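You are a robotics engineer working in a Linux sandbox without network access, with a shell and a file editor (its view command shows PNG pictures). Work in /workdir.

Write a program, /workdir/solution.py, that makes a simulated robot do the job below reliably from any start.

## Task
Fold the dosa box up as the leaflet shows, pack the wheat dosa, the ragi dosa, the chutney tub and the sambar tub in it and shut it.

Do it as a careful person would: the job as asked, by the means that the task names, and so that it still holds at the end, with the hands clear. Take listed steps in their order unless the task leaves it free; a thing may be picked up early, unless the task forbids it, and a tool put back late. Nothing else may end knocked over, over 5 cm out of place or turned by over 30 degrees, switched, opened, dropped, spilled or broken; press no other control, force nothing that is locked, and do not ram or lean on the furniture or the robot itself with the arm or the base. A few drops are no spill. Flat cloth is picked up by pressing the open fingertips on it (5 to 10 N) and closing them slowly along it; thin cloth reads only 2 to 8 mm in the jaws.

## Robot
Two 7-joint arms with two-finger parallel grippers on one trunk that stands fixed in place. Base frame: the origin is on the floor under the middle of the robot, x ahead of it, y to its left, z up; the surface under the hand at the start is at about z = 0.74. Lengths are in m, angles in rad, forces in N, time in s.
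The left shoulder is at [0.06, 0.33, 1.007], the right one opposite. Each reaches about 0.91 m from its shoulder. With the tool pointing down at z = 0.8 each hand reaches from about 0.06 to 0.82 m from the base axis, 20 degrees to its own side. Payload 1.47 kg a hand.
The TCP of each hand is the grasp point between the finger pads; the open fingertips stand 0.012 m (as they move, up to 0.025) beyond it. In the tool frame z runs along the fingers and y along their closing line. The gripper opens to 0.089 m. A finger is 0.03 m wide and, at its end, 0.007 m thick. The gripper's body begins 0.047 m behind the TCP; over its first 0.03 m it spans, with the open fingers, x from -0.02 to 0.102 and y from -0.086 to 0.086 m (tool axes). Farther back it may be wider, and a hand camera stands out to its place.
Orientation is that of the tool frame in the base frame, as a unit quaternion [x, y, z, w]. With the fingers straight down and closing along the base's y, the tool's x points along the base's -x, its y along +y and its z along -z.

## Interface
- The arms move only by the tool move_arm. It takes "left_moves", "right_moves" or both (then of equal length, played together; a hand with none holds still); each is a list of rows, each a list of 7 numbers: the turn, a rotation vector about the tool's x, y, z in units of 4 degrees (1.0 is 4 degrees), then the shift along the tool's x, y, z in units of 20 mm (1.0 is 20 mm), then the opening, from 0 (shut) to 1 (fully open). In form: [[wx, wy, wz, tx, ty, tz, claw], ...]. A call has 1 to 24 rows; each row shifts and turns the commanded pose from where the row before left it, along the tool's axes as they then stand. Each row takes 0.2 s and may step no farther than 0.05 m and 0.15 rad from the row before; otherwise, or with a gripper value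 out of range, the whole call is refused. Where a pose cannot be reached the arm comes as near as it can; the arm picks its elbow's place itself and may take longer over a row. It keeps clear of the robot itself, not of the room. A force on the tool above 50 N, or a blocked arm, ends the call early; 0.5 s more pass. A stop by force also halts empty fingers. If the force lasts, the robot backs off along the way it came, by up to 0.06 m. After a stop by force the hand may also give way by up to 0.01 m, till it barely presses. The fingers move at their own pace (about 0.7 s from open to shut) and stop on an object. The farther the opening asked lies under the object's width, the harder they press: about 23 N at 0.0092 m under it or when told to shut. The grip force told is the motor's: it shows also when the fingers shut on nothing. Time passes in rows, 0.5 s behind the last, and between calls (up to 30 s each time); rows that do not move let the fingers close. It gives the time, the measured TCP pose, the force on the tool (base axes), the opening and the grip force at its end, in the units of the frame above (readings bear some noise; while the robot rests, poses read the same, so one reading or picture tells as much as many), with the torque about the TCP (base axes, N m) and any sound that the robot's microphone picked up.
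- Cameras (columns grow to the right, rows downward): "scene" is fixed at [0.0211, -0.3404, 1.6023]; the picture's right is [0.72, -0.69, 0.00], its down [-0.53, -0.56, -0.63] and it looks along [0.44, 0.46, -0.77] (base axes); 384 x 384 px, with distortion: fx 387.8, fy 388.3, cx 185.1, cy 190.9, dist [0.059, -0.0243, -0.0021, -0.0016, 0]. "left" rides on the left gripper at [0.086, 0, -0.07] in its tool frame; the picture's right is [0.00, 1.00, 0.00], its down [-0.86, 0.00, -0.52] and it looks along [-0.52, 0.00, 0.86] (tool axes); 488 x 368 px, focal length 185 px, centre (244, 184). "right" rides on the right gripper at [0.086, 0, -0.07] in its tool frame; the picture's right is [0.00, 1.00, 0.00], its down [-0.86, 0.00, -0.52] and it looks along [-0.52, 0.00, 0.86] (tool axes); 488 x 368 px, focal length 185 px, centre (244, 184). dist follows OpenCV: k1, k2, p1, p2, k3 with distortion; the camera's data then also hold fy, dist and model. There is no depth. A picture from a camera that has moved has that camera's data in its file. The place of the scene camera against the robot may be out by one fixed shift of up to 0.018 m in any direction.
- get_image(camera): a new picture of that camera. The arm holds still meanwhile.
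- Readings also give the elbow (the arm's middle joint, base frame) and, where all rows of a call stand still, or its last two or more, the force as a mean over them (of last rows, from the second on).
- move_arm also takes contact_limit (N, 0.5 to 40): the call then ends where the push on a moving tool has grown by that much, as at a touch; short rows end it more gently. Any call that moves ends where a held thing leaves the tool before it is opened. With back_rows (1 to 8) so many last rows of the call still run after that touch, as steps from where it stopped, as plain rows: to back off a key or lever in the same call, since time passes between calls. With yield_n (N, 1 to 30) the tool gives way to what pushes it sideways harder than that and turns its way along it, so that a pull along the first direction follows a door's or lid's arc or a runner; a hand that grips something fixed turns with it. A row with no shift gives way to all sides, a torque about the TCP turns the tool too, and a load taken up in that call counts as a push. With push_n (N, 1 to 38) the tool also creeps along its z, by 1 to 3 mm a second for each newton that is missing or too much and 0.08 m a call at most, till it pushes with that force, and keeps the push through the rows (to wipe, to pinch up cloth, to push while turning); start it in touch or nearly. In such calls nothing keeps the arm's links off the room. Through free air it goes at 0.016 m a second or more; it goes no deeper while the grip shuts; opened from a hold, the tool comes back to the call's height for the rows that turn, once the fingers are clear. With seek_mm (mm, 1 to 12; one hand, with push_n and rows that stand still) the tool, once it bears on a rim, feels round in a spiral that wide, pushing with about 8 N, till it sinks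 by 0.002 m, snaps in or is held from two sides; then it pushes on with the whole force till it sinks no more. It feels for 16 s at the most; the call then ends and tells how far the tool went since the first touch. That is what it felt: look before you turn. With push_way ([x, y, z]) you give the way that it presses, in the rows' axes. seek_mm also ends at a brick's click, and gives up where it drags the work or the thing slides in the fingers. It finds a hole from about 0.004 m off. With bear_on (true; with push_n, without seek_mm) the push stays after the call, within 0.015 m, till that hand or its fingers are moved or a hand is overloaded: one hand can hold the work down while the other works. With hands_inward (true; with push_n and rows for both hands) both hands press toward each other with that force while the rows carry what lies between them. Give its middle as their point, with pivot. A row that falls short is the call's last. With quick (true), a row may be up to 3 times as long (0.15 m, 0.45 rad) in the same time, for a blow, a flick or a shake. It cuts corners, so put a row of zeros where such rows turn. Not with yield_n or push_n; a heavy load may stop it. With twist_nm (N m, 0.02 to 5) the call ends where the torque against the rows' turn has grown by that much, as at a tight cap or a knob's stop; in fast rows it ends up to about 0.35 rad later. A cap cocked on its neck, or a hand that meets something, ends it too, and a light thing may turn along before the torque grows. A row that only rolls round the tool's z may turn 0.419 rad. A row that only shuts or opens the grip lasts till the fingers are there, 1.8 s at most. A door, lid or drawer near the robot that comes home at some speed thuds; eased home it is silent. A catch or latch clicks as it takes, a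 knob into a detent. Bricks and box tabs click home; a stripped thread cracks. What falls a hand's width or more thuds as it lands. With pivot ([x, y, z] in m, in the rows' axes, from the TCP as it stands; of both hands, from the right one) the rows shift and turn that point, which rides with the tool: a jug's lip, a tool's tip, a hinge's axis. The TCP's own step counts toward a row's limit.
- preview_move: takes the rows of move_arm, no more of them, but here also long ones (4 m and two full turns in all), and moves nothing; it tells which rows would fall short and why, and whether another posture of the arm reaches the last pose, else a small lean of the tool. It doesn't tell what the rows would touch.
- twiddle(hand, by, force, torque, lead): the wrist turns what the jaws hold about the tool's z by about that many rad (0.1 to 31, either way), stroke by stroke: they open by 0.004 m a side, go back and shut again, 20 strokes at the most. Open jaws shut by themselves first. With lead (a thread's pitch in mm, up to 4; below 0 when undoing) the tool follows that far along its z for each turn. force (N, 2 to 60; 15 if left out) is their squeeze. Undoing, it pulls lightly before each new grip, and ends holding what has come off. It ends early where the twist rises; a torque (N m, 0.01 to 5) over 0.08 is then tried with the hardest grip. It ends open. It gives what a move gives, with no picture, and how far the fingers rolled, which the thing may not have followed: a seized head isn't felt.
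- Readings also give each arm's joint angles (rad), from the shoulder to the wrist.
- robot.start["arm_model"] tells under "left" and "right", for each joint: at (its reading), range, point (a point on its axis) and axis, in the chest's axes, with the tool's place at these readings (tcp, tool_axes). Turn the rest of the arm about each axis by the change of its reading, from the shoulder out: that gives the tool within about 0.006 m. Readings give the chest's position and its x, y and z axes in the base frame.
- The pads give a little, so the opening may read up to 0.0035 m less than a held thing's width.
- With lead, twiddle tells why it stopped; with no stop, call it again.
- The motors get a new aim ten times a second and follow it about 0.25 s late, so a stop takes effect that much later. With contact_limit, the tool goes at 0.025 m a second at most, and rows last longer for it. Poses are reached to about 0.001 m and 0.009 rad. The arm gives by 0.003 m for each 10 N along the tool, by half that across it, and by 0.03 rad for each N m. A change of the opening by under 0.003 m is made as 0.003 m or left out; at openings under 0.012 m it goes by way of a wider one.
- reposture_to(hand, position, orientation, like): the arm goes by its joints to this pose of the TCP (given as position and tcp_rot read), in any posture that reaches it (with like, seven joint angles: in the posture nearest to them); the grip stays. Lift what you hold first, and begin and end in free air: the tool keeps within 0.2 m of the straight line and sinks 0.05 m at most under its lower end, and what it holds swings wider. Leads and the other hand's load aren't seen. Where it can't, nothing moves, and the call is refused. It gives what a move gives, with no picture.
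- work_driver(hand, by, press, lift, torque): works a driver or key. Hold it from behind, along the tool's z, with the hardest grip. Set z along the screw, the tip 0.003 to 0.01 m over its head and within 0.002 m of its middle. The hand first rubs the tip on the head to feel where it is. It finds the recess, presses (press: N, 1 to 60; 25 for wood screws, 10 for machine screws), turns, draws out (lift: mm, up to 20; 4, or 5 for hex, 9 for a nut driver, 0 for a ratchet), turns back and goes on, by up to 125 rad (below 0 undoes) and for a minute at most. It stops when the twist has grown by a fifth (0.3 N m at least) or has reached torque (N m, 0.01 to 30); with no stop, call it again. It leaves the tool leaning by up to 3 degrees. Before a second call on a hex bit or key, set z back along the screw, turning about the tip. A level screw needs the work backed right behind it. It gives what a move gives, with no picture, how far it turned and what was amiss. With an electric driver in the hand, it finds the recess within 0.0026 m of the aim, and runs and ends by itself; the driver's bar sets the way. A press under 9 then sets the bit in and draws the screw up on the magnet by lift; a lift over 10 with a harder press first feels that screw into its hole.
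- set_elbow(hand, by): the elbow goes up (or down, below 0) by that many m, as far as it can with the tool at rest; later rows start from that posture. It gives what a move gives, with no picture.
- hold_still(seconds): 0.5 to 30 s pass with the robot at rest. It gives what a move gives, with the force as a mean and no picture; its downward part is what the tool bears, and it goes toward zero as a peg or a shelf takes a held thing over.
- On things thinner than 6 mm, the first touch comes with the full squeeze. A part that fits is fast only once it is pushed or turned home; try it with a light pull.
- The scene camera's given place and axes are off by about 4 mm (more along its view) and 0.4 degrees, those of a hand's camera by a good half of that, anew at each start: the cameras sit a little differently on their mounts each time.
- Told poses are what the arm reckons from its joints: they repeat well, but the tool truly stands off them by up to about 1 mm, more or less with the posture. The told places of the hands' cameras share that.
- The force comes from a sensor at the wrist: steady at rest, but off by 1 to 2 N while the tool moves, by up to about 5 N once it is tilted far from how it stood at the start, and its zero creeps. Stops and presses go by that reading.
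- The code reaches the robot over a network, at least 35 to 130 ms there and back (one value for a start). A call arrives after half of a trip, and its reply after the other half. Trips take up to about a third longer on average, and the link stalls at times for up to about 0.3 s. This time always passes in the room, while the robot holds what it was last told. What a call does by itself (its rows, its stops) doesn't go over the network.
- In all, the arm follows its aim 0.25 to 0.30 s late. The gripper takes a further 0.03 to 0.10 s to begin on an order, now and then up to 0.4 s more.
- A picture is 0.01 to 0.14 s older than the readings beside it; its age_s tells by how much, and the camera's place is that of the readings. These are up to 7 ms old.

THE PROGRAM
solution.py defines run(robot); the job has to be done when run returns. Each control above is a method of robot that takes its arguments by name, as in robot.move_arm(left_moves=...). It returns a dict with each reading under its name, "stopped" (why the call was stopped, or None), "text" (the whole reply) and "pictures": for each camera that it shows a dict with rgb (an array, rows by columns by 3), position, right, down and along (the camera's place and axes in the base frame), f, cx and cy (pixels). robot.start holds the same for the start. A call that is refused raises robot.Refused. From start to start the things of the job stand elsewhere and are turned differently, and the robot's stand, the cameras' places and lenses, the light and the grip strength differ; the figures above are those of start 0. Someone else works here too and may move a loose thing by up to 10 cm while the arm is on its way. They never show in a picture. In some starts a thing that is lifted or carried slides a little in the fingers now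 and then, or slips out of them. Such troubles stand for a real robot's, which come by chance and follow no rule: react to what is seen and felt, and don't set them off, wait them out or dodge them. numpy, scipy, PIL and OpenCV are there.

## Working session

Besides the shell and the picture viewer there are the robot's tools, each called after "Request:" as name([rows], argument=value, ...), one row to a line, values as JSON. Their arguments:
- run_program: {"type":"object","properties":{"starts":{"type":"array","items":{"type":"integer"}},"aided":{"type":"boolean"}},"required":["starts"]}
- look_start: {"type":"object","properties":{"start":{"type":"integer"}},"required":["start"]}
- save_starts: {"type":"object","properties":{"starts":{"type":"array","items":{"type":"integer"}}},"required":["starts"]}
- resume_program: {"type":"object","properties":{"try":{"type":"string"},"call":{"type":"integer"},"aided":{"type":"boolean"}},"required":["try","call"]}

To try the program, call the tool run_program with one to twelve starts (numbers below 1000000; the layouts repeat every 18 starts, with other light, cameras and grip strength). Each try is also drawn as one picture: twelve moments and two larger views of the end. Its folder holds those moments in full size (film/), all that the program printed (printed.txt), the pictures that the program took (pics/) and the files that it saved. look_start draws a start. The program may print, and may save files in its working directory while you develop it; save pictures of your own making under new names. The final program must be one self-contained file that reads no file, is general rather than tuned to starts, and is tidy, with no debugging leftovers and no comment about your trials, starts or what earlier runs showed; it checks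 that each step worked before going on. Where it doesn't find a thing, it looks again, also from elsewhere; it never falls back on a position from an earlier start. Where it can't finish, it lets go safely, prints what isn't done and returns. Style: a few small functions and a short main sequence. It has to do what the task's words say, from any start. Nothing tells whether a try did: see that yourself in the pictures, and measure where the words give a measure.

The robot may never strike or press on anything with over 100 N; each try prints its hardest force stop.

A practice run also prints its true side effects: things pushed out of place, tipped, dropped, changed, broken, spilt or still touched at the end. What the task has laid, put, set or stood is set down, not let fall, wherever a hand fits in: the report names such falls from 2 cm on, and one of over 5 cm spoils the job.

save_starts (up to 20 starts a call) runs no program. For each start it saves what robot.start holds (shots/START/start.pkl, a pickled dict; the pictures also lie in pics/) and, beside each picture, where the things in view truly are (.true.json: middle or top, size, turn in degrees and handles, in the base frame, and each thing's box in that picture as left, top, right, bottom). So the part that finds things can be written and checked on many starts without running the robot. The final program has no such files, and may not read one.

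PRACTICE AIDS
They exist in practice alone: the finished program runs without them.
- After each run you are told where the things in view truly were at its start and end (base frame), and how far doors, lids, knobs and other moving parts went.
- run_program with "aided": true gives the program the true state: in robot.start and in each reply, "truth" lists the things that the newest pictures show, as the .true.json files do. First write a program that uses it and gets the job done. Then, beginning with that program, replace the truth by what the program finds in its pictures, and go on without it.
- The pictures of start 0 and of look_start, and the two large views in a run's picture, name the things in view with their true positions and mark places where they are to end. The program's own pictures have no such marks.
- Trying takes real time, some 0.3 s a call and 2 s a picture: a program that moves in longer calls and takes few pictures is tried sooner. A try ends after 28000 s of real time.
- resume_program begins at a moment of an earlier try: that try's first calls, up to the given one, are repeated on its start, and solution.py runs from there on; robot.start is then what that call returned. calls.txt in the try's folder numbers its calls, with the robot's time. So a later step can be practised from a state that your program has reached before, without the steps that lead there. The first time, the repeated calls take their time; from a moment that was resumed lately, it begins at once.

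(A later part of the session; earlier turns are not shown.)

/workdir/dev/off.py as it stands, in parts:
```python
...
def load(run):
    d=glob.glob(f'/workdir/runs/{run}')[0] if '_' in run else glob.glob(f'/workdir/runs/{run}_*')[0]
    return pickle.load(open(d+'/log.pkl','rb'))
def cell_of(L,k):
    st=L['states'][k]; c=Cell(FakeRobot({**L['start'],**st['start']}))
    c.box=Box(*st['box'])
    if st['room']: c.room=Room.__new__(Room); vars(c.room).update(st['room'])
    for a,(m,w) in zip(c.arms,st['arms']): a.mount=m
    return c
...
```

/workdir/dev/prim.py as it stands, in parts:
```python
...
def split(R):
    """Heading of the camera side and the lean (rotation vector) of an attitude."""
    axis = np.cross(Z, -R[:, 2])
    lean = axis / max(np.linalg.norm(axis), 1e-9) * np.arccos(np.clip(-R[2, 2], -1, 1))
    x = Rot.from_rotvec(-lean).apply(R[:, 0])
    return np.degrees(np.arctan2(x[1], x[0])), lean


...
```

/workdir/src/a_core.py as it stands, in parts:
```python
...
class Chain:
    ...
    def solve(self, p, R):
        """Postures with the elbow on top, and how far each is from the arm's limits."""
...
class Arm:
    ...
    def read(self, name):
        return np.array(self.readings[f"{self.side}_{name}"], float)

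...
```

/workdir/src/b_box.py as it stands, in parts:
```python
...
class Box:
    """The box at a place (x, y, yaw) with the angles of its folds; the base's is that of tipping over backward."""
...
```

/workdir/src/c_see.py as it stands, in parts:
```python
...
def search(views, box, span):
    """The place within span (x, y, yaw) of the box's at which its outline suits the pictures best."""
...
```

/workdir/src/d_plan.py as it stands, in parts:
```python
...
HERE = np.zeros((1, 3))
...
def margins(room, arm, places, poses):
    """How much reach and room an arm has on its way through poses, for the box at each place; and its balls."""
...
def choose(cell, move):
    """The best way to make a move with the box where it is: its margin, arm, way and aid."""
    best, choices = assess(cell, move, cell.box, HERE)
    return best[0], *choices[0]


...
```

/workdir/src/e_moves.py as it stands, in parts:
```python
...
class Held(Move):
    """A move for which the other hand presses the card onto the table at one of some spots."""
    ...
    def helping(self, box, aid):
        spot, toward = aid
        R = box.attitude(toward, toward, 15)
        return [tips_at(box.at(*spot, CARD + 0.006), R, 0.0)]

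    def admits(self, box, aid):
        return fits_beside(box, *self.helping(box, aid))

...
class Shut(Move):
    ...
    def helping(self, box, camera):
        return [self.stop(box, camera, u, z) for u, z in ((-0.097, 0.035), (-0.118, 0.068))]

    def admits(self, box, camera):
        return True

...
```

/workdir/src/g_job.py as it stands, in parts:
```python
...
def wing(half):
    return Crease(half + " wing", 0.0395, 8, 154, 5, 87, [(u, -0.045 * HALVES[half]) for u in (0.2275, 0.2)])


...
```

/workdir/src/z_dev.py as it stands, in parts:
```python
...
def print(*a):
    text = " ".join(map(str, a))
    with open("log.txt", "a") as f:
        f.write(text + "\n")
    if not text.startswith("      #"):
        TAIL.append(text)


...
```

```bash
cd /workdir && grep -v "^      #" runs/056_start1/log.txt | tail -50 | cut -c1-260
```

```text
 > Ears left: left 180 aid ((0, -0.045), 270)  (#85)
  #89 t173 track[12] (0.492 0.021 17.7) err [ 0.4 -0.7 -0.1] ls 87/87 lfe -18/-18 lbe -18/-18 rs 86/84 rfe -8/-9 rbe -8/-9
  #105 t208 track[13] (0.491 0.021 17.7) err [ 1.1  0.2 -0. ] ls 88/88 lfe 83/82 lbe 85/83 rs 84/84 rfe -7/-9 rbe -9/-9
  #108 t220 track[14] (0.490 0.019 17.8) err [-0.6 -0.8  0. ] ls 89/88 lfe 83/82 lbe 85/83 rs 85/84 rfe -7/-9 rbe -9/-9
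 > Ears right: right 0 aid ((0, 0.045), 45)  (#108)
  #112 t226 track[15] (0.490 0.019 17.8) err [-0.1 -1.   0. ] ls 89/88 lfe 83/82 lbe 85/83 rs 85/84 rfe -7/-9 rbe -9/-9
  #131 t269 track[16] (0.489 0.020 17.6) err [ 0.2 -0.8  0.2] ls 89/88 lfe 83/82 lbe 84/83 rs 86/85 rfe 84/84 rbe 85/85
  #135 t282 survey[17] (0.490 0.021 17.6) err [ 0.5 -0.4  0.3] ls 88/88 lfe 82/82 lbe 84/83 rs 85/85 rfe 85/84 rbe 85/85
  #139 t296 track[18] (0.489 0.021 17.6) err [-0.2  0.5  0.3] ls 88/88 lfe 82/82 lbe 83/83 rs 86/85 rfe 85/84 rbe 85/85
 > Slide [ 0.5421  0.1183 68.6171]: left (1, 0) aid None  (#139)
  #145 t304 track[19] (0.542 0.118 68.7) err [-0.8  0.7  0.5] ls 88/88 lfe 82/82 lbe 83/83 rs 87/85 rfe 85/83 rbe 84/84
  #150 t313 track[20] (0.543 0.119 68.4) err [-0.1 -0.3  0.2] ls 88/88 lfe 82/82 lbe 83/83 rs 87/85 rfe 85/83 rbe 84/84
 > Crease front wall: right (False, 0) aid ((0.04, -0.04), 0)  (#150)
  #155 t320 track[21] (0.543 0.119 68.4) err [-0.  -0.1  0.2] ls 88/88 lfe 82/82 lbe 83/83 rs 87/85 rfe 85/83 rbe 84/84
  #170 t345 track[22] (0.541 0.120 68.6) err [-0.1 -0.5  0.6] fw 46/46 ls 85/84 lfe 82/82 lbe 83/83 rs 85/83 rfe 85/84 rbe 85/84
  #174 t353 track[23] (0.540 0.119 68.4) err [-1.   0.3  0.4] fw 47/46 ls 86/84 lfe 83/82 lbe 84/83 rs 84/83 rfe 84/84 rbe 85/84
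 > Roll : right -90 aid ((0.05, 0), 0)  (#174)
  #180 t360 track[24] (0.541 0.119 68.2) err [-0.8  0.1  0.2] fw 47/46 ls 86/84 lfe 82/82 lbe 84/83 rs 85/83 rfe 84/84 rbe 85/84
   #183 stopped in row 24 (right hand): the held thing left the tool; the commanded pose is now the measured one
   #190 heard: click, click
  #196 t388 track[25] (0.538 0.120 68.2) err [-1.2  0.4  0.2] fw 90/89 wt 90/91 iw 90/88 ls 90/90 lfe 90/90 lbe 83/83 rs 90/90 rfe 90/90 rbe 84/84
== 2 fold the back wall, the wings and the flap (#196 t388)
  #201 t403 survey[26] (0.538 0.120 68.4) err [-1.6  0.6  0.4] fw 90/89 wt 90/91 iw 90/88 ls 90/90 lfe 90/90 lbe 83/83 rs 90 rfe 90/90 rbe 84/84
  #205 t419 track[27] (0.538 0.120 68.3) err [-1.3  0.5  0.3] fw 90/89 wt 90/91 iw 90/88 ls 90/90 lfe 90/90 lbe 82/83 rs 90/90 rfe 90/90 rbe 84/84
 > Slide [ 0.4929  0.0072 50.4051]: left (1, 0) aid None  (#205)
  #211 t427 track[28] (0.494 0.008 50.7) err [-1.2 -0.7 -0.3] fw 90/89 wt 90/91 iw 90/88 ls 90/90 lfe 90/90 lbe 82/83 rs 90/90 rfe 90/90 rbe 84/84
  #213 t429 track[29] (0.494 0.009 50.7) err [-0.3  0.3 -0.3] fw 90/89 wt 90/91 iw 90/88 ls 90/90 lfe 90/90 lbe 84/83 rs 90/90 rfe 90/90 rbe 85/84
 > Tip : left (1, 0) aid None  (#213)
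  #224 t451 track[30] (0.495 0.009 50.4)  TIP 39 fw 90/89 wt 90/91 iw 90/88 bw 39/39 ls 90/90 lfe 90/90 lbe 85/86 rs 90/89 rfe 90/90 rbe 85/85
  #229 t461 track[31] (0.495 0.010 50.3) err [-0.1 -0.4  0. ] TIP 39/38 fw 90 wt 90/91 iw 90 bw 39/39 ls 90/90 lfe 90 lbe 86/86 rs 90/89 rfe 90/90 rbe 85/85
 > Crease left wing: left (False, 0) aid ((0.2, -0.045), 180)  (#229)
   #231 stopped in row 8 (right hand): the arm was blocked; the commanded pose is now the measured one
Trying again: the right hand was held up: stopped in row 8 (right hand): the arm was blocked; the commanded pose is now the measured one
  #242 t499 survey[32] (0.495 0.011 50.5) err [0.1 0.4 0.2] TIP 38/38 fw 90/89 wt 90/91 iw 90/88 bw 38/38 ls 90/90 lfe 90/90 lbe 85/86 lw 1/0 rs 90/89 rfe 90/90 rbe 84
  #246 t510 track[33] (0.495 0.011 50.2) err [-0.1  0.3 -0. ] TIP 39/38 fw 90 wt 90/91 iw 90 bw 39/38 ls 90/90 lfe 90 lbe 85/86 lw 0/0 rs 90/89 rfe 90 rbe 84/85
 > Crease left wing: left (False, 0) aid ((0.2, -0.045), 180)  (#246)
   #249 stopped in row 3 (right hand): the arm was blocked; the commanded pose is now the measured one
Trying again: the right hand was held up: stopped in row 3 (right hand): the arm was blocked; the commanded pose is now the measured one
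  #260 t549 survey[34] (0.495 0.011 50.5) err [0.1 0.1 0.2] TIP 37/38 fw 90/89 wt 90/91 iw 90/88 bw 37/38 ls 90/90 lfe 90/90 lbe 84/86 lw 1/0 rs 90/89 rfe 90/90 rbe 84
  #264 t560 track[35] (0.495 0.010 50.3) err [-0.5 -0.1  0. ] TIP 39/38 fw 90 wt 90/91 iw 90 bw 39/38 ls 90/90 lfe 90 lbe 85/86 lw -0/0 rs 90/89 rfe 90 rbe 84/85
 > Crease left wing: left (False, 0) aid ((0.2, -0.045), 180)  (#264)
   #267 stopped in row 3 (right hand): the arm was blocked; the commanded pose is now the measured one
Trying again: the right hand was held up: stopped in row 3 (right hand): the arm was blocked; the commanded pose is now the measured one
  #278 t600 survey[36] (0.495 0.011 50.5) err [-0.   0.3  0.2] TIP 37/38 fw 90/89 wt 90/91 iw 90/88 bw 37/38 ls 90/90 lfe 90/90 lbe 84/86 lw 1/0 rs 90/89 rfe 90/90 rbe 84
  #282 t611 track[37] (0.495 0.010 50.3) err [-0.3 -0.   0. ] TIP 38/38 fw 90 wt 90/91 iw 90 bw 38/38 ls 90/90 lfe 90 lbe 85/86 lw 0/0 rs 90/89 rfe 90 rbe 84/85
 > Crease left wing: left (False, 0) aid ((0.2, -0.045), 180)  (#282)
   #285 stopped in row 3 (right hand): the arm was blocked; the commanded pose is now the measured one
Trying again: the right hand was held up: stopped in row 3 (right hand): the arm was blocked; the commanded pose is now the measured one
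  #296 t652 survey[38] (0.495 0.011 50.5) err [0.1 0.  0.2] TIP 37/37 fw 90/89 wt 90/91 iw 90/88 bw 37/38 ls 90/90 lfe 90/90 lbe 84/85 lw 1/0 rs 90/89 rfe 90/90 rbe 84
STOPPED: the card does not stay as it is folded
```

```bash
cd /workdir && grep -v "^      #" runs/056_start12/log.txt | tail -22 | cut -c1-260; tail -12 runs/056_start12/calls.txt | cut -c1-300
```

```text
  #209 t440 track[28] (0.361 0.114 10.0) err [ 0.2  1.9 -0.4] TIP 35/34 fw 90 wt 90/90 iw 90 bw 35/35 ls 90/89 lfe 90 lbe 84/84 rs 90/90 rfe 90 rbe 89/88
 > Crease left wing: left (False, 0) aid ((0.2275, -0.045), 225)  (#209)
  #214 t447 track[29] (0.360 0.114 10.0) err [ 0.1  1.9 -0.4] TIP 35/34 fw 90 wt 90/90 iw 90 bw 35/34 ls 90/89 lfe 90 lbe 84/84 rs 90/90 rfe 90 rbe 89/88
  #229 t476 track[30] (0.359 0.112 10.2) err [-0.8  1.2 -0.2] TIP 34/34 fw 90 wt 90/90 iw 90 bw 34/34 ls 90/89 lfe 90 lbe 84/84 lw 90/89 rs 90/90 rfe 90 rbe 88/88
  #236 t487 track[31] (0.359 0.111 10.2) err [-0.1  0.5 -0.2] TIP 34/34 fw 90 wt 90/90 iw 90 bw 34/34 ls 90/89 lfe 90 lbe 84/84 lw 90/89 rs 90/90 rfe 90 rbe 88/88
 > Crease right wing: right (False, 0) aid ((0.2275, 0.045), 45)  (#236)
  #242 t495 track[32] (0.359 0.111 10.1) err [-0.2  0.6 -0.3] TIP 34/34 fw 90 wt 90 iw 90 bw 34/34 ls 90/89 lfe 90 lbe 84/84 lw 90/89 rs 90/90 rfe 90 rbe 89/88
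  #257 t524 track[33] (0.361 0.112 10.0) err [ 1.2  0.9 -0.4] TIP 33/33 fw 90 wt 90 iw 90 bw 33/34 ls 90/89 lfe 90 lbe 84/84 lw 90/89 rs 90/90 rfe 90 rbe 89/88 rw 90/89
  #264 t535 track[34] (0.359 0.112 10.2) err [-0.1  1.2 -0.2] TIP 33/33 fw 90 wt 90/90 iw 90 bw 33/34 ls 90 lfe 90 lbe 84/84 lw 90/89 rs 90/90 rfe 90/90 rbe 89/88 rw 90/89
 > Crease flap: left (False, 0) aid ((0.2, -0.045), 225)  (#264)
  #268 t540 track[35] (0.359 0.112 10.1) err [ 0.1  1.8 -0.3] TIP 33/33 fw 90 wt 90/90 iw 90 bw 33/33 ls 90/89 lfe 90 lbe 84/84 lw 90/89 rs 90/90 rfe 90 rbe 89/88 rw 90/89
  #283 t564 track[36] (0.356 0.111 10.1) err [-2.4  1.3 -0.3] TIP 34/33 fw 90 wt 90/90 iw 90 bw 34/33 f 60/63 ls 90 lfe 90 lbe 83/84 lw 90/89 rs 90/90 rfe 90/90 rbe 87/88 rw 90/89
  #291 t579 track[37] (0.358 0.109 10.3)  TIP 32 fw 90/89 wt 90/90 iw 90/89 bw 32/33 f 60 ls 90/89 lfe 90/90 lbe 82/84 lw 90 rs 90/90 rfe 90/90 rbe 87/88 rw 90
 > Tip : right (1, 0) aid None  (#291)
   #298 right hand out of reach, approached as far as the arm can: row 2 (row 2: the arm would meet the other arm; short by 0.008 m and 0.0 rad)
Trying again: the right hand was held up: a row fell short
   #299 right hand out of reach, approached as far as the arm can: row 1 (row 1: the arm would meet the other arm; short by 0.031 m and 0.0 rad)
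   #300 right hand out of reach, approached as far as the arm can: row 1 (row 1: the arm would meet the other arm; short by 0.039 m and 0.0 rad)
   !! survey the right hand was held up: a row fell short
  #300 t592 survey[38] (0.358 0.109 10.3)  TIP 32 fw 90 wt 90 iw 90 bw 32 f 60 ls 90 lfe 90 lbe 82 lw 90 rs 90 rfe 90 rbe 87 rw 90
STOPPED: the right hand was held up: a row fell short
   #301 right hand out of reach, approached as far as the arm can: row 1 (row 1: the arm would meet the other arm; short by 0.031 m and 0.0 rad)
290 579.4 s move_arm
291 579.5 s get_image
292 580.7 s move_arm
293 581.9 s move_arm
294 583.9 s move_arm
295 585.5 s move_arm
296 588.2 s hold_still
297 589.4 s move_arm
298 590.4 s move_arm
299 591.3 s move_arm
300 592.1 s move_arm
301 592.9 s move_arm
```

```bash
cd /workdir && grep -v "^      #" runs/056_start4/log.txt | sed -n '/== 3/,$p' | cut -c1-260
```

```text
== 3 pack the food (#301 t602)
  #307 t612 survey[39] (0.473 0.329 -63.4) err [-1.  -0.9 -0.4] TIP 0 fw 90 wt 90/86 iw 90 bw 35/36 l -0/-1 f 66/66 ls 90 lfe 90 lbe 84 lw 90/89 rs 90/90 rfe 90/90 rbe 87/87 rw 86/86
  #311 t624 track[40] (0.473 0.330 -63.3) err [-1.1 -0.9 -0.3] TIP 0 fw 90/89 wt 90/86 iw 90/93 bw 34/36 l -1/-1 f 66 ls 90 lfe 90/90 lbe 84 lw 90 rs 90/90 rfe 90/90 rbe 86/87 rw 86/86
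 > Slide [ 0.3753  0.1795 20.6156]: left (-1, 0) aid None  (#311)
  #317 t635 track[41] (0.376 0.178 20.7) err [-0.5 -1.  -0.3] TIP 0 fw 90/89 wt 90/86 iw 90/93 bw 36/35 l -1/-1 f 66 ls 90 lfe 90/90 lbe 85 lw 90 rs 90/90 rfe 90/90 rbe 87/87 rw 86/86
  #318 food[42] wheat dosa None true ([0.571, -0.08, 0.765], 157.0, 0)
  #323 food[43] wheat dosa (array([ 0.574, -0.079,  0.75 ]), 156) true ([0.571, -0.08, 0.765], 157.0, 0)
  #327 food[44] wheat dosa (array([ 0.577, -0.086,  0.75 ]), 158) true ([0.571, -0.08, 0.765], 157.0, 0)
  #340 t678 track[45] (0.374 0.181 20.5) err [-1.6  2.4 -0.5] TIP 0 fw 90/89 wt 90/86 iw 90/93 bw 37/35 l -2 f 66 ls 90/90 lfe 90/90 lbe 85/85 lw 90/88 rs 90 rfe 90/90 rbe 89/87 rw 88
  #341 food[46] wheat dosa (array([0.363, 0.236, 0.743]), 21) true ([0.366, 0.235, 0.758], 21.0, 0)
  #342 food[47] ragi dosa None true ([0.54, -0.143, 0.765], 152.0, 0)
  #346 food[48] ragi dosa (array([ 0.536, -0.14 ,  0.75 ]), 153) true ([0.54, -0.143, 0.765], 152.0, 0)
  #350 food[49] ragi dosa (array([ 0.536, -0.139,  0.75 ]), 152) true ([0.54, -0.143, 0.765], 152.0, 0)
  #362 t706 track[50] (0.374 0.180 20.4) err [-1.3  1.2 -0.6] TIP 0 fw 90/89 wt 90/86 iw 90/93 bw 37/35 l -2 f 66 ls 90/90 lfe 90/90 lbe 85/85 lw 90 rs 90/90 rfe 90/90 rbe 90/87 rw 88
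  #363 food[51] ragi dosa (array([0.378, 0.192, 0.743]), 21) true ([0.38, 0.19, 0.758], -160.0, 0)
  #364 food[52] chutney tub None true ([0.54, -0.247, 0.767], 154.0, 0)
  #368 food[53] chutney tub (array([ 0.542, -0.246,  0.75 ]), 90) true ([0.54, -0.247, 0.767], 154.0, 0)
  #372 food[54] chutney tub (array([ 0.538, -0.249,  0.75 ]), 19) true ([0.54, -0.247, 0.767], 154.0, 0)
  #377 food[55] chutney tub (array([ 0.541, -0.249,  0.75 ]), 97) true ([0.54, -0.247, 0.767], 154.0, 0)
  #382 food[56] chutney tub (array([ 0.542, -0.247,  0.75 ]), 105) true ([0.54, -0.247, 0.767], 154.0, 0)
  #387 food[57] chutney tub (array([ 0.538, -0.248,  0.75 ]), 22) true ([0.54, -0.247, 0.767], 154.0, 0)
  #392 food[58] chutney tub (array([ 0.541, -0.249,  0.75 ]), 50) true ([0.54, -0.247, 0.767], 154.0, 0)
Trying again: the hand cannot get at the food
  #400 t756 survey[59] (0.375 0.178 20.8) err [-0.8 -0.4 -0.2] TIP 0 fw 90/89 wt 90/86 iw 90/93 bw 35 l -2/-1 f 65/66 ls 90/90 lfe 90/90 lbe 86/85 lw 90/88 rs 90 rfe 90 rbe 89 rw 86/86
  #401 food[60] chutney tub (array([ 0.545, -0.247,  0.75 ]), 180) true ([0.54, -0.247, 0.767], 154.0, 0)
  #406 food[61] chutney tub (array([ 0.543, -0.247,  0.75 ]), 175) true ([0.54, -0.247, 0.767], 154.0, 0)
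  #411 food[62] chutney tub (array([ 0.538, -0.248,  0.75 ]), 24) true ([0.54, -0.247, 0.767], 154.0, 0)
   #419 stopped in row 8 (right hand): the held thing left the tool; the commanded pose is now the measured one
Trying again: stopped in row 8 (right hand): the held thing left the tool; the commanded pose is now the measured one
  #431 t815 survey[63] (0.376 0.179 20.8) err [-0.5 -0.3 -0.2] TIP 0 fw 90/89 wt 90/86 iw 90/93 bw 35 l -1/-1 f 66/66 ls 90/90 lfe 90/90 lbe 86/85 lw 90/88 rs 90 rfe 90 rbe 89 rw 85/86
  #432 food[64] chutney tub (array([0.453, 0.053, 0.74 ]), 15) true ([0.45, 0.048, 0.757], -11.0, 0)
  #437 food[65] chutney tub (array([0.449, 0.05 , 0.74 ]), 64) true ([0.45, 0.048, 0.757], -11.0, 0)
Trying again: the right hand was held up: stopped in row 2 (right hand): the force on the tool changed by as much as was asked; the commanded pose now lies on the row's line, as far along as the tool got
  #446 t838 survey[66] (0.375 0.178 20.8) err [-1.  -0.3 -0.2] TIP 0 fw 90/89 wt 90/86 iw 90/93 bw 35 l -1/-1 f 65/66 ls 90/90 lfe 90/90 lbe 86/85 lw 90/88 rs 90 rfe 90 rbe 89 rw 85/86
  #447 food[67] chutney tub (array([0.453, 0.054, 0.74 ]), 50) true ([0.45, 0.048, 0.757], -11.0, 0)
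  #452 food[68] chutney tub (array([0.449, 0.05 , 0.74 ]), 164) true ([0.45, 0.048, 0.757], -11.0, 0)
Trying again: the right hand was held up: stopped in row 2 (right hand): the force on the tool changed by as much as was asked; the commanded pose now lies on the row's line, as far along as the tool got
  #461 t861 survey[69] (0.375 0.178 20.8) err [-0.9 -0.3 -0.2] TIP 0 fw 90/89 wt 90/86 iw 90/93 bw 34 l -1/-1 f 64/66 ls 90/90 lfe 90/90 lbe 85/85 lw 90/88 rs 90 rfe 90 rbe 88 rw 86/86
  #462 food[70] chutney tub (array([0.453, 0.054, 0.74 ]), 90) true ([0.45, 0.048, 0.757], -11.0, 0)
  #467 food[71] chutney tub (array([0.449, 0.05 , 0.74 ]), 164) true ([0.45, 0.048, 0.757], -11.0, 0)
Trying again: the right hand was held up: stopped in row 2 (right hand): the force on the tool changed by as much as was asked; the commanded pose now lies on the row's line, as far along as the tool got
  #476 t885 survey[72] (0.375 0.179 21.0) err [-0.7 -0.3 -0. ] TIP 0 fw 90/89 wt 90/86 iw 90/93 bw 35 l -1/-1 f 65/66 ls 90/90 lfe 90/90 lbe 85/85 lw 90/88 rs 90 rfe 90 rbe 88 rw 86/86
  #477 food[73] chutney tub (array([0.453, 0.054, 0.74 ]), 52) true ([0.45, 0.048, 0.757], -11.0, 0)
  #482 food[74] chutney tub (array([0.45, 0.05, 0.74]), 66) true ([0.45, 0.048, 0.757], -11.0, 0)
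Trying again: the right hand was held up: stopped in row 2 (right hand): the force on the tool changed by as much as was asked; the commanded pose now lies on the row's line, as far along as the tool got
  #491 t910 survey[75] (0.376 0.180 21.1) err [-0.4 -0.1  0.1] TIP 0 fw 90/89 wt 90/86 iw 90/93 bw 34 l -1/-1 f 65/66 ls 90/90 lfe 90/90 lbe 86/85 lw 90/88 rs 90 rfe 90 rbe 88 rw 86/86
STOPPED: the chutney tub does not get into the box
```

```bash
cd /workdir && for s in 17 15 4; do echo == $s; grep -n -B6 -A3 "force on the tool \(exce\|rose\|above\|was\)\|above 50\|over 50\|too high" runs/056_start$s/log.txt | cut -c1-220 | head -30; done; grep -h "stopped in" runs/056_start*/log.txt | sed 's/.*stopped in row [0-9]* //' | cut -c1-80 | sort | uniq -c
```

```text
== 17
== 15
== 4
      3 (left hand): the held thing left the tool; the commanded pose is now the measure
      8 (right hand): the arm was blocked; the commanded pose is now the measured one
      5 (right hand): the force on the tool changed by as much as was asked; the command
      3 (right hand): the force on the tool passed its limit at 50 N (the readings are f
      9 (right hand): the held thing left the tool; the commanded pose is now the measur
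```

```bash
cd /workdir && sed -n '/#229 t461/,/#242 t499/p' runs/056_start1/log.txt | cut -c1-220; ls runs/056_start1 runs/056_start1/film
```

```text
  #229 t461 track[31] (0.495 0.010 50.3) err [-0.1 -0.4  0. ] TIP 39/38 fw 90 wt 90/91 iw 90 bw 39/39 ls 90/90 lfe 90 lbe 86/86 rs 90/89 rfe 90/90 rbe 85/85
 > Crease left wing: left (False, 0) aid ((0.2, -0.045), 180)  (#229)
      #230 r [193.5 -44.7  32.4] [-0.3  0.4 -0.5] w 0.0 g 22.5 o [-0. -0. -0.]
   #231 stopped in row 8 (right hand): the arm was blocked; the commanded pose is now the measured one
      #231 r [190.1 -43.8  30.4] [-0.7  0.6  1.5] w 0.0 g 22.2 o [-0. -0. -0.]
Trying again: the right hand was held up: stopped in row 8 (right hand): the arm was blocked; the commanded pose is now the measured one
      #232 r [195.8 -45.   90.9] [0.2 0.4 0. ] w 0.0 g 23.0 o [-0. -0. -0.]
      #233 r [195.6 -45.3 159.9] [ 0.3 -0.  -0.3] w 0.0 g 22.0 o [-0. -0. -0.]
      #234 r [196.  -45.8 195.1] [ 0.2  0.1 -0.4] w 0.0 g 22.6 o [-0. -0. -0.]
      #237 l [ 66.  217.8 339.8] [-0.1 -0.2  0.2] w 0.0 g 19.1 o [0. 0. 0.]
  #242 t499 survey[32] (0.495 0.011 50.5) err [0.1 0.4 0.2] TIP 38/38 fw 90/89 wt 90/91 iw 90/88 bw 38/38 ls 90/90 lfe 90/90 lbe 85/86 lw 1/0 rs 90/89 rfe 90/90 rbe 84
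runs/056_start1:
calls.txt
film
film.png
log.pkl
log.txt
pics
printed.txt
solution.py

runs/056_start1/film:
00_0s.png
01_24s.png
02_50s.png
03_84s.png
04_123s.png
05_154s.png
06_200s.png
07_256s.png
08_329s.png
09_436s.png
10_545s.png
11_652s.png
```

```bash
cd /workdir && for s in 17 15 4; do echo == $s; grep -n -B7 -A4 "passed its limit" runs/056_start$s/log.txt | cut -c1-200 | head -30; done; grep -n -B3 -A3 "arm was blocked" runs/056_start{4,5,6,7,9,10,12,13,15,16,17}/log.txt | cut -c1-200
```

```text
== 17
126-      #158 r [ 38.5 -41.3  29.4] [-0.4  0.7 33.2] w 0.0 g 21.5 o [0. 0. 0.]
127-  #159 t328 track[21] (0.503 0.194 -29.5) err [ 0.7 -1.4 -0.5] fw 47/46 ls 87/86 lfe 87/87 lbe 84/85 rs 88/85 rfe 84/84 rbe 84/85
128-      #160 l [-179.4    0.2   86.8] [0.4 0.1 0.1] w 0.0 g 23.0 o [-1.  1. 33.]
129-      #161 l [-55.7   0.6  81.1] [1.7 0.9 5.2] w 0.0 g 22.7 o [-1.  1. 33.]
130-      #162 l [-72.7   0.7  38.4] [-4.5  0.2  8.7] w 30.8 g 4.8 o [-0.  1. 33.]
131-      #163 l [-71.2   0.7  30.1] [4.2 0.2 0. ] w 36.0 g 5.6 o [-1.  0. 34.]
132-      #164 l [-82.4  -0.4  34.5] [ 5.8 -0.4 -9.7] w 12.8 g 9.7 o [-1. -1. 35.]
133:   #165 stopped in row 2 (right hand): the force on the tool passed its limit at 50 N (the readings are from after the stop); the commanded pose is now the measured one
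134-      #165 l [-83.3  -0.3  34.1] [0.5 0.2 0.2] w 15.6 g 0.1 o [-0. -1.  1.]
135-      #166 r [ 38.2 -42.6  29.3] [-2.7 -0.7 32.2] w 0.0 g 21.7 o [1. 0. 0.]
136-      #167 r [ 38.2 -42.6  29.3] [-1.1 -1.4 33.3] w 0.0 g 22.0 o [0. 0. 0.]
137-      #168 r [ 38.1 -42.8  29.3] [ 0.4  1.3 32.2] w 0.0 g 22.2 o [0. 0. 0.]
== 15
126-      #159 r [57.2 -2.2 29.4] [-0.3 -0.4 31.5] w 0.0 g 22.1 o [ 0. -0. -0.]
127-  #160 t338 track[21] (0.488 0.155 -32.4) err [0.9 1.  0.6] fw 47/45 ls 90/87 lfe 90/88 lbe 88/88 rs 86/85 rfe 84 rbe 83/82
128-      #161 l [-178.7   -0.3   86.3] [ 0.2 -0.2  0.2] w 0.0 g 22.1 o [-0. -0. 32.]
129-      #162 l [-56.   -0.5  79.9] [ 1.1 -0.2  5. ] w 0.0 g 21.2 o [-0. -0. 32.]
130-      #163 l [-73.2  -0.3  37.6] [-4.5  0.1  7.7] w 30.8 g 4.9 o [-0. -0. 32.]
131-      #164 l [-70.7  -0.1  34. ] [-2.9 -0.2  5.2] w 35.3 g 3.4 o [ 0.  0. 31.]
132-      #165 l [-81.7  -0.4  37.4] [ 3.9 -0.4 -4. ] w 13.7 g 13.4 o [-0. -1. 33.]
133:   #166 stopped in row 2 (right hand): the force on the tool passed its limit at 50 N (the readings are from after the stop); the commanded pose is now the measured one
134-      #166 l [-82.2  -0.5  36.4] [ 0.4 -0.2  0. ] w 16.0 g 0.1 o [-0. -1.  3.]
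135-      #167 r [57.  -3.6 29.1] [-3.  -3.5 33.7] w 0.0 g 22.0 o [ 0. -0.  0.]
136-      #168 r [56.9 -3.8 29.1] [ 0.   1.7 31.1] w 0.0 g 22.8 o [ 3. -1.  0.]
137-      #169 r [56.8 -3.7 29. ] [ 0.3 -0.6 33.3] w 0.0 g 21.2 o [ 3. -1.  1.]
== 4
127-      #160 r [ 38.6 -42.   29.4] [-0.7 -0.6 33. ] w 0.0 g 21.5 o [ 0. -0. -0.]
128-      #161 r [ 38.4 -41.9  29.4] [ 0.1 -0.5 33.1] w 0.0 g 21.6 o [ 0. -0. -0.]
129-  #162 t338 track[21] (0.516 0.194 -27.2) err [ 0.2  0.2 -0.2] fw 47/45 ls 88/87 lfe 87/87 lbe 85/84 rs 86/85 rfe 82/83 rbe 88/88
130-      #163 l [-179.1   -0.9   86.2] [-0.2 -0.4  0. ] w 0.0 g 20.1 o [ 0. -1. 33.]
131-      #164 l [-56.2  -0.3  80.6] [ 1.3 -0.9  4.6] w 0.0 g 20.1 o [ 0. -0. 33.]
132-      #165 l [-72.1  -0.   37.8] [-3.3  0.   6.9] w 30.8 g 3.6 o [ 0. -0. 33.]
133-      #166 l [-71.3  -0.1  32.7] [-1.9  0.2  3. ] w 33.1 g 5.1 o [ 0. -1. 33.]
134:   #167 stopped in row 7 (right hand): the force on the tool passed its limit at 50 N (the readings are from after the stop); the commanded pose is now the measured one
135-      #167 l [-81.7  -0.1  36.7] [0.2 0.5 1.3] w 9.6 g 8.4 o [ 0. -1.  2.]
136-      #168 r [ 37.9 -42.6  29.6] [-1.4 -0.4 32.5] w 0.0 g 22.2 o [3. 2. 2.]
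137-      #169 r [ 37.9 -42.6  29.6] [-1.  -1.5 33.9] w 0.0 g 22.4 o [2. 2. 2.]
138-      #170 r [ 37.7 -42.8  29.6] [ 0.7  0.7 32.7] w 0.0 g 21.9 o [3. 1. 2.]
```

```bash
cd /workdir && cat dev/off.py; ls runs/056_start1/pics | tail -30
```

```text
"""offline helpers: run the program's vision on saved pictures"""
import json,pickle,glob,sys,time
for _f in sorted(glob.glob('/workdir/src/[a-m]_*.py')): exec(open(_f).read())
np.set_printoptions(suppress=True,linewidth=160)
class FakeRobot:
    class Refused(Exception): pass
    def __init__(self,start): self.start=start
    def get_image(self,camera): return {'pictures':self.start['pictures'],'text':''}
def arms_of(st):
    rb=FakeRobot(st); rd=dict(st); L,R=Arm(rb,rd,'left'),Arm(rb,rd,'right'); L.other,R.other=R,L
    return L,R
def shot(k):
    st=pickle.load(open(f'/workdir/shots/{k}/start.pkl','rb'))
    T={t['name']:t for cc in ('scene','left','right') for t in json.load(open(f'/workdir/shots/{k}/pics/000_{cc}.true.json'))['things']}
    return st,T
def draw(view,box,rgb,k=2,marks=True):
    im=cv2.resize(np.ascontiguousarray(rgb[...,::-1]),None,fx=k,fy=k,interpolation=cv2.INTER_CUBIC)
    pt=lambda p:tuple(np.round((p+.5)*k-.5).astype(int).tolist())
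    P=box.rim(); s=view.shows(P)
    for p in view.pixels(P)[s]: cv2.circle(im,pt(p),1,(255,0,0),-1)
    if marks:
        for p in matches(view,box,3)[2]: cv2.circle(im,pt(p),1,(0,0,255),-1)
    return im
def sheet(ims,cols,out='/tmp/m.png'):
    ims=list(ims)+[ims[0]*0]*(-len(ims)%cols)
    cv2.imwrite(out,np.vstack([np.hstack(ims[i:i+cols]) for i in range(0,len(ims),cols)]))
def load(run):
    d=glob.glob(f'/workdir/runs/{run}')[0] if '_' in run else glob.glob(f'/workdir/runs/{run}_*')[0]
    return pickle.load(open(d+'/log.pkl','rb'))
def cell_of(L,k):
    st=L['states'][k]; c=Cell(FakeRobot({**L['start'],**st['start']}))
    c.box=Box(*st['box'])
    if st['room']: c.room=Room.__new__(Room); vars(c.room).update(st['room'])
    for a,(m,w) in zip(c.arms,st['arms']): a.mount=m
    return c
def view_of(L,i,mounts=None):
    p=L['pics'][i]; pic={**p['picture'],'rgb':cv2.imdecode(p['picture']['rgb'],1)}
    st={**L['start'],**p['readings'],'pictures':{p['side']:pic}}
    arms=dict(zip(HALVES,arms_of(st))); a=arms[p['side']]
    if mounts: a.mount=mounts[p['side']]
    if 'white' not in L: L['white']={}
    if p['side'] not in L['white']:
        L['white'][p['side']]=None
        L['white'][p['side']]=view_of(L,[q['side'] for q in L['pics']].index(p['side'])).arm.white
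    a.white=L['white'][p['side']]
    v=View(a); v.rgb=pic['rgb']; v.truth=p['truth']
    return v
def entry(L,k):
    e=L['log'][k]; return e,[view_of(L,i,e['mounts']) for i in e['pics']]
def plan_map(cell,boxes,size=2):
    r=cell.room; im=np.full(r.board.shape+(3,),255,np.uint8); im[r.board<0]=(80,140,200); im[r.tall<0]=(90,90,90)
    im[Room.CELLS[...,0]<r.front]=(200,200,200)
    im=cv2.resize(im,None,fx=size,fy=size,interpolation=cv2.INTER_NEAREST)
    for b,col in zip(boxes,[(0,0,0),(0,0,255),(0,160,0),(255,0,0),(255,0,255)]):
        for p in b.rim():
            i,j=((p-Room.CELLS[0,0])/Room.CELL*size)[:2]; cv2.circle(im,(int(j),int(i)),0,col,-1)
    return np.ascontiguousarray(im[::-1,::-1][20*size:200*size,50*size:-50*size])
278_left.json
278_left.png
279_right.json
279_right.png
282_left.json
282_left.png
287_left.json
287_left.png
297_left.json
297_left.png
298_right.json
298_right.png
302_left.json
302_left.png
306_left.json
306_left.png
317_left.json
317_left.png
318_right.json
318_right.png
321_left.json
321_left.png
326_left.json
326_left.png
336_left.json
336_left.png
337_right.json
337_right.png
341_left.json
341_left.png
```

```bash
cd /workdir && sed -n '/#246 t510/,/#260 t549/p' runs/056_start1/log.txt | cut -c1-220; cat > /tmp/a.py <<'E'
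exec(open('/workdir/dev/off.py').read())
L=load('056_start1')
e=L['log'][31]; p=L['pics'][e['pics'][0]]
r=p['readings']
for k in r:
    if 'joint' in k or 'elbow' in k or 'position' in k: print(k,np.round(r[k],3))
c=cell_of(L,2); c.box=Box(*e['post'])
m=wing('left')
print(choose(c,m))
arm=c.arms[1]
for aid in m.helps:
    if m.admits(c.box,aid):
        ps=m.helping(c.box,aid)
        mg,b=margins(c.room,arm,HERE,ps)
        q,lim=arm.chain.solve(ps[0].p[None],ps[0].R[None])
        print(aid,np.round(mg,4),np.round(q[0],2),np.round(lim,4))
print(arm.chain.range, arm.chain.span)
E
OMP_NUM_THREADS=1 python /tmp/a.py
```

```text
  #246 t510 track[33] (0.495 0.011 50.2) err [-0.1  0.3 -0. ] TIP 39/38 fw 90 wt 90/91 iw 90 bw 39/38 ls 90/90 lfe 90 lbe 85/86 lw 0/0 rs 90/89 rfe 90 rbe 84/85
 > Crease left wing: left (False, 0) aid ((0.2, -0.045), 180)  (#246)
      #247 r [194.4 -45.8  32.1] [-0.1  0.2 -0.8] w 0.0 g 22.6 o [ 0. -1. -0.]
      #248 r [191.3 -45.1  29.8] [ 7.6 -0.3 26.6] w 0.0 g 22.0 o [ 0. -1. -0.]
   #249 stopped in row 3 (right hand): the arm was blocked; the commanded pose is now the measured one
      #249 r [192.  -45.4  30.4] [-1.1  0.7  2.3] w 0.0 g 22.6 o [-0. -1.  0.]
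Trying again: the right hand was held up: stopped in row 3 (right hand): the arm was blocked; the commanded pose is now the measured one
      #250 r [193.3 -47.3  89.1] [ 0.3  0.4 -0.6] w 0.0 g 22.8 o [-0. -1.  0.]
      #251 r [193.3 -47.8 160.1] [ 0.4  1.  -0.6] w 0.0 g 22.8 o [-0. -1. -0.]
      #252 r [192.9 -48.5 196.9] [ 0.2  0.4 -0.9] w 0.0 g 22.4 o [-0. -1. -0.]
      #255 l [ 65.7 216.6 339.9] [-0.2 -0.7 -0.1] w 0.0 g 22.1 o [ 0.  0. -0.]
  #260 t549 survey[34] (0.495 0.011 50.5) err [0.1 0.1 0.2] TIP 37/38 fw 90/89 wt 90/91 iw 90/88 bw 37/38 ls 90/90 lfe 90/90 lbe 84/86 lw 1/0 rs 90/89 rfe 90/90 rbe 84
left_position [0.516 0.286 0.938]
left_joint angles [ 0.284 -0.003 -0.19   2.131  0.     1.018  2.548]
left_elbow [0.111 0.325 1.3  ]
right_position [0.653 0.13  0.938]
right_joint angles [ 0.656  0.909 -0.028  0.848  0.091  1.129  2.871]
right_elbow [ 0.27  -0.171  1.145]
chest position [-0.     0.     1.007]
left joints allow a turn about the tool's z of [ 5.585 -0.349]
right joints allow a turn about the tool's z of [ 2.094 -4.712]
(np.float64(0.008301103818398709), <__main__.Arm object at 0x7f924bf074d0>, (False, 0), ((0.2, -0.045), 180))
((0.2275, -0.045), 0) [-7.0925] [ 0.72  2.48  0.    0.5  -0.2  -3.07 -0.4 ] [-7.0925]
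((0.2275, -0.045), 45) [-7.6518] [ 0.8   2.32  0.    0.5  -0.47  2.92 -1.37] [-6.5424]
((0.2275, -0.045), 90) [-5.5429] [ 0.76  1.66  0.    0.5  -0.26  1.75 -1.75] [-3.1731]
((0.2275, -0.045), 135) [-1.1698] [ 0.71  1.4   0.    0.5  -0.17  1.11 -2.46] [-0.5465]
((0.2275, -0.045), 180) [-0.4927] [0.65 1.26 0.   0.68 0.07 0.94 2.88] [-0.0085]
((0.2275, -0.045), 225) [-3.2542] [0.59 1.62 0.   0.5  0.23 1.38 2.05] [-0.5144]
((0.2275, -0.045), 270) [-6.167] [0.54 2.08 0.   0.5  0.39 2.57 1.58] [-6.0723]
((0.2275, -0.045), 315) [-7.6442] [0.55 2.44 0.   0.5  0.43 3.13 0.97] [-6.6442]
((0.2, -0.045), 0) [-7.3747] [ 0.71  2.4   0.    0.5  -0.17  3.12 -0.37] [-6.3747]
((0.2, -0.045), 45) [-6.0047] [ 0.78  2.14  0.    0.5  -0.37  2.71 -1.24] [-6.0047]
((0.2, -0.045), 90) [-3.1897] [ 0.75  1.59  0.    0.5  -0.26  1.46 -1.68] [-0.4077]
((0.2, -0.045), 135) [-0.0018] [ 0.7   1.12  0.    0.94 -0.19  0.88 -2.42] [0.0085]
((0.2, -0.045), 180) [0.0083] [0.65 1.07 0.   1.04 0.08 0.78 2.86] [0.0182]
((0.2, -0.045), 225) [-0.9734] [0.59 1.31 0.   0.57 0.25 1.15 1.98] [-0.0128]
((0.2, -0.045), 270) [-5.7433] [0.56 1.75 0.   0.5  0.28 2.11 1.4 ] [-4.4611]
((0.2, -0.045), 315) [-7.3673] [0.56 2.34 0.   0.5  0.35 3.01 0.86] [-6.3278]
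[[-3.05433  3.05433]
 [-2.02458  2.05949]
 [-3.05433  3.05433]
 [-0.05236  3.15905]
 [-3.05433  3.05433]
 [-1.65806  3.10669]
 [-3.05433  3.05433]] 0.6488055901494505
```

```bash
cd /workdir && cat > dev/bear_stat.py <<'E'
exec(open('/workdir/dev/off.py').read())
rows=[]
L=load('056_start1'); c=cell_of(L,2)
for d in sorted(glob.glob('/workdir/runs/05[2-9]_*')+glob.glob('/workdir/runs/06*_*')):
    try: lines=open(d+'/log.txt').read().split('\n')
    except: continue
    place=None
    for i,l in enumerate(lines):
        m=re.search(r'\] \(([-\d.]+) ([-\d.]+) ([-\d.]+)\)',l)
        if m and l.startswith('  #'): place=[float(x) for x in m.groups()]
        m=re.match(r' > (\w+) (.*): (left|right) .* aid \(\(([-\d.]+), ([-\d.]+)\), (\d+)\)',l)
        if m:
            arm=c.arms[0 if m.group(3)=='right' else 1]
            b=Box(place); aid=((float(m.group(4)),float(m.group(5))),int(m.group(6)))
            ps=Held().helping(b,aid)[0]
            q,lim=arm.chain.solve(ps.p[None],ps.R[None])
            nxt=[]
            for x in lines[i+1:]:
                if x.startswith('  #') or x.startswith('Trying'): break
                nxt.append(x)
            last=re.findall(r'\] \[(.*?)\]',nxt[-1])
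            rows.append((np.linalg.norm((ps.p-arm.chain.shoulder)[:2]),q[0,3],lim[0],d.split('/')[-1],m.group(1)+' '+m.group(2),len(nxt),any('blocked' in x for x in nxt),last))
rows.sort(key=lambda r:-r[0])
for r in rows[:30]: print('%.3f %.2f %.3f'%r[:3],*r[3:])
print(len(rows))
E
OMP_NUM_THREADS=1 python dev/bear_stat.py
```

```text
0.751 1.04 0.018 056_start1 Crease left wing 4 True ['-1.1  0.7  2.3']
0.751 1.05 0.019 056_start1 Crease left wing 3 True ['-0.7  0.6  1.5']
0.751 1.05 0.019 056_start1 Crease left wing 4 True ['-0.2  0.4  1.7']
0.751 1.05 0.019 056_start1 Crease left wing 4 True ['-0.9  0.7  2. ']
0.731 1.11 0.025 053_start1 Crease left wing 5 False ['-1.6 -2.2 33.5']
0.698 1.40 0.059 056_start4 Crease left side 4 False ['-0.3 -2.2 32.3']
0.698 1.40 0.059 053_start4 Crease left side 3 False ['-2.2 -5.1 35.2']
0.684 1.52 0.036 056_start12 Crease left wing 4 False [' 0.5 -1.7 32.1']
0.678 1.56 0.039 056_start15 Crease left wing 4 False ['-0.9 -2.7 33.5']
0.674 1.38 0.060 056_start17 Crease left side 4 False ['-1.5 -2.5 32.8']
0.672 1.42 0.066 056_start7 Roll  4 False [' 0.3  0.9 32.5']
0.672 1.60 0.028 056_start6 Ears left 3 False ['-0.4 -1.7 34.6']
0.671 1.55 0.050 056_start6 Crease front wall 2 False [' 2.7  1.6 30.1']
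0.670 1.61 0.033 056_start7 Ears left 3 False ['-0.2  0.2 33. ']
0.670 1.56 0.049 056_start7 Crease front wall 2 False [' 3.2  1.6 30.3']
0.668 1.44 0.071 056_start6 Roll  4 False [' 0.6 -0.  32.7']
0.667 1.42 0.067 056_start4 Roll  4 False [' 0.1 -0.5 33.1']
0.667 1.42 0.067 056_start4 Crease front wall 5 False [' 2.1  0.5 32.5']
0.665 1.44 0.070 052_start3 Roll  3 False [' 0.4  1.5 31.9']
0.665 1.44 0.070 052_start3 Crease front wall 4 False [' 2.   1.  31.7']
0.665 1.63 0.039 056_start4 Ears left 3 False ['-0.2 -0.3 33. ']
0.664 1.45 0.072 053_start11 Roll  3 False ['-0.   1.1 32.9']
0.664 1.45 0.071 053_start4 Crease front wall 4 False [' 1.7 -0.1 32.1']
0.663 1.61 0.045 053_start11 Crease front wall 3 False [' 2.8 -0.4 33. ']
0.662 1.64 0.038 052_start3 Ears left 3 False ['-1.4 -1.  34.1']
0.662 1.64 0.038 056_start7 Crease left wing 3 False [' 0.2 -3.5 34.2']
0.662 1.64 0.037 053_start4 Ears left 2 False ['-0.4  0.7 31.1']
0.661 1.46 0.074 056_start12 Roll  3 False ['-0.1  1.1 32.6']
0.661 1.49 0.074 052_start0 Roll  4 False [' 0.6  1.3 32.6']
0.660 1.50 0.071 053_start1 Crease flap 4 False ['-2.4  1.8 33.2']
243
```

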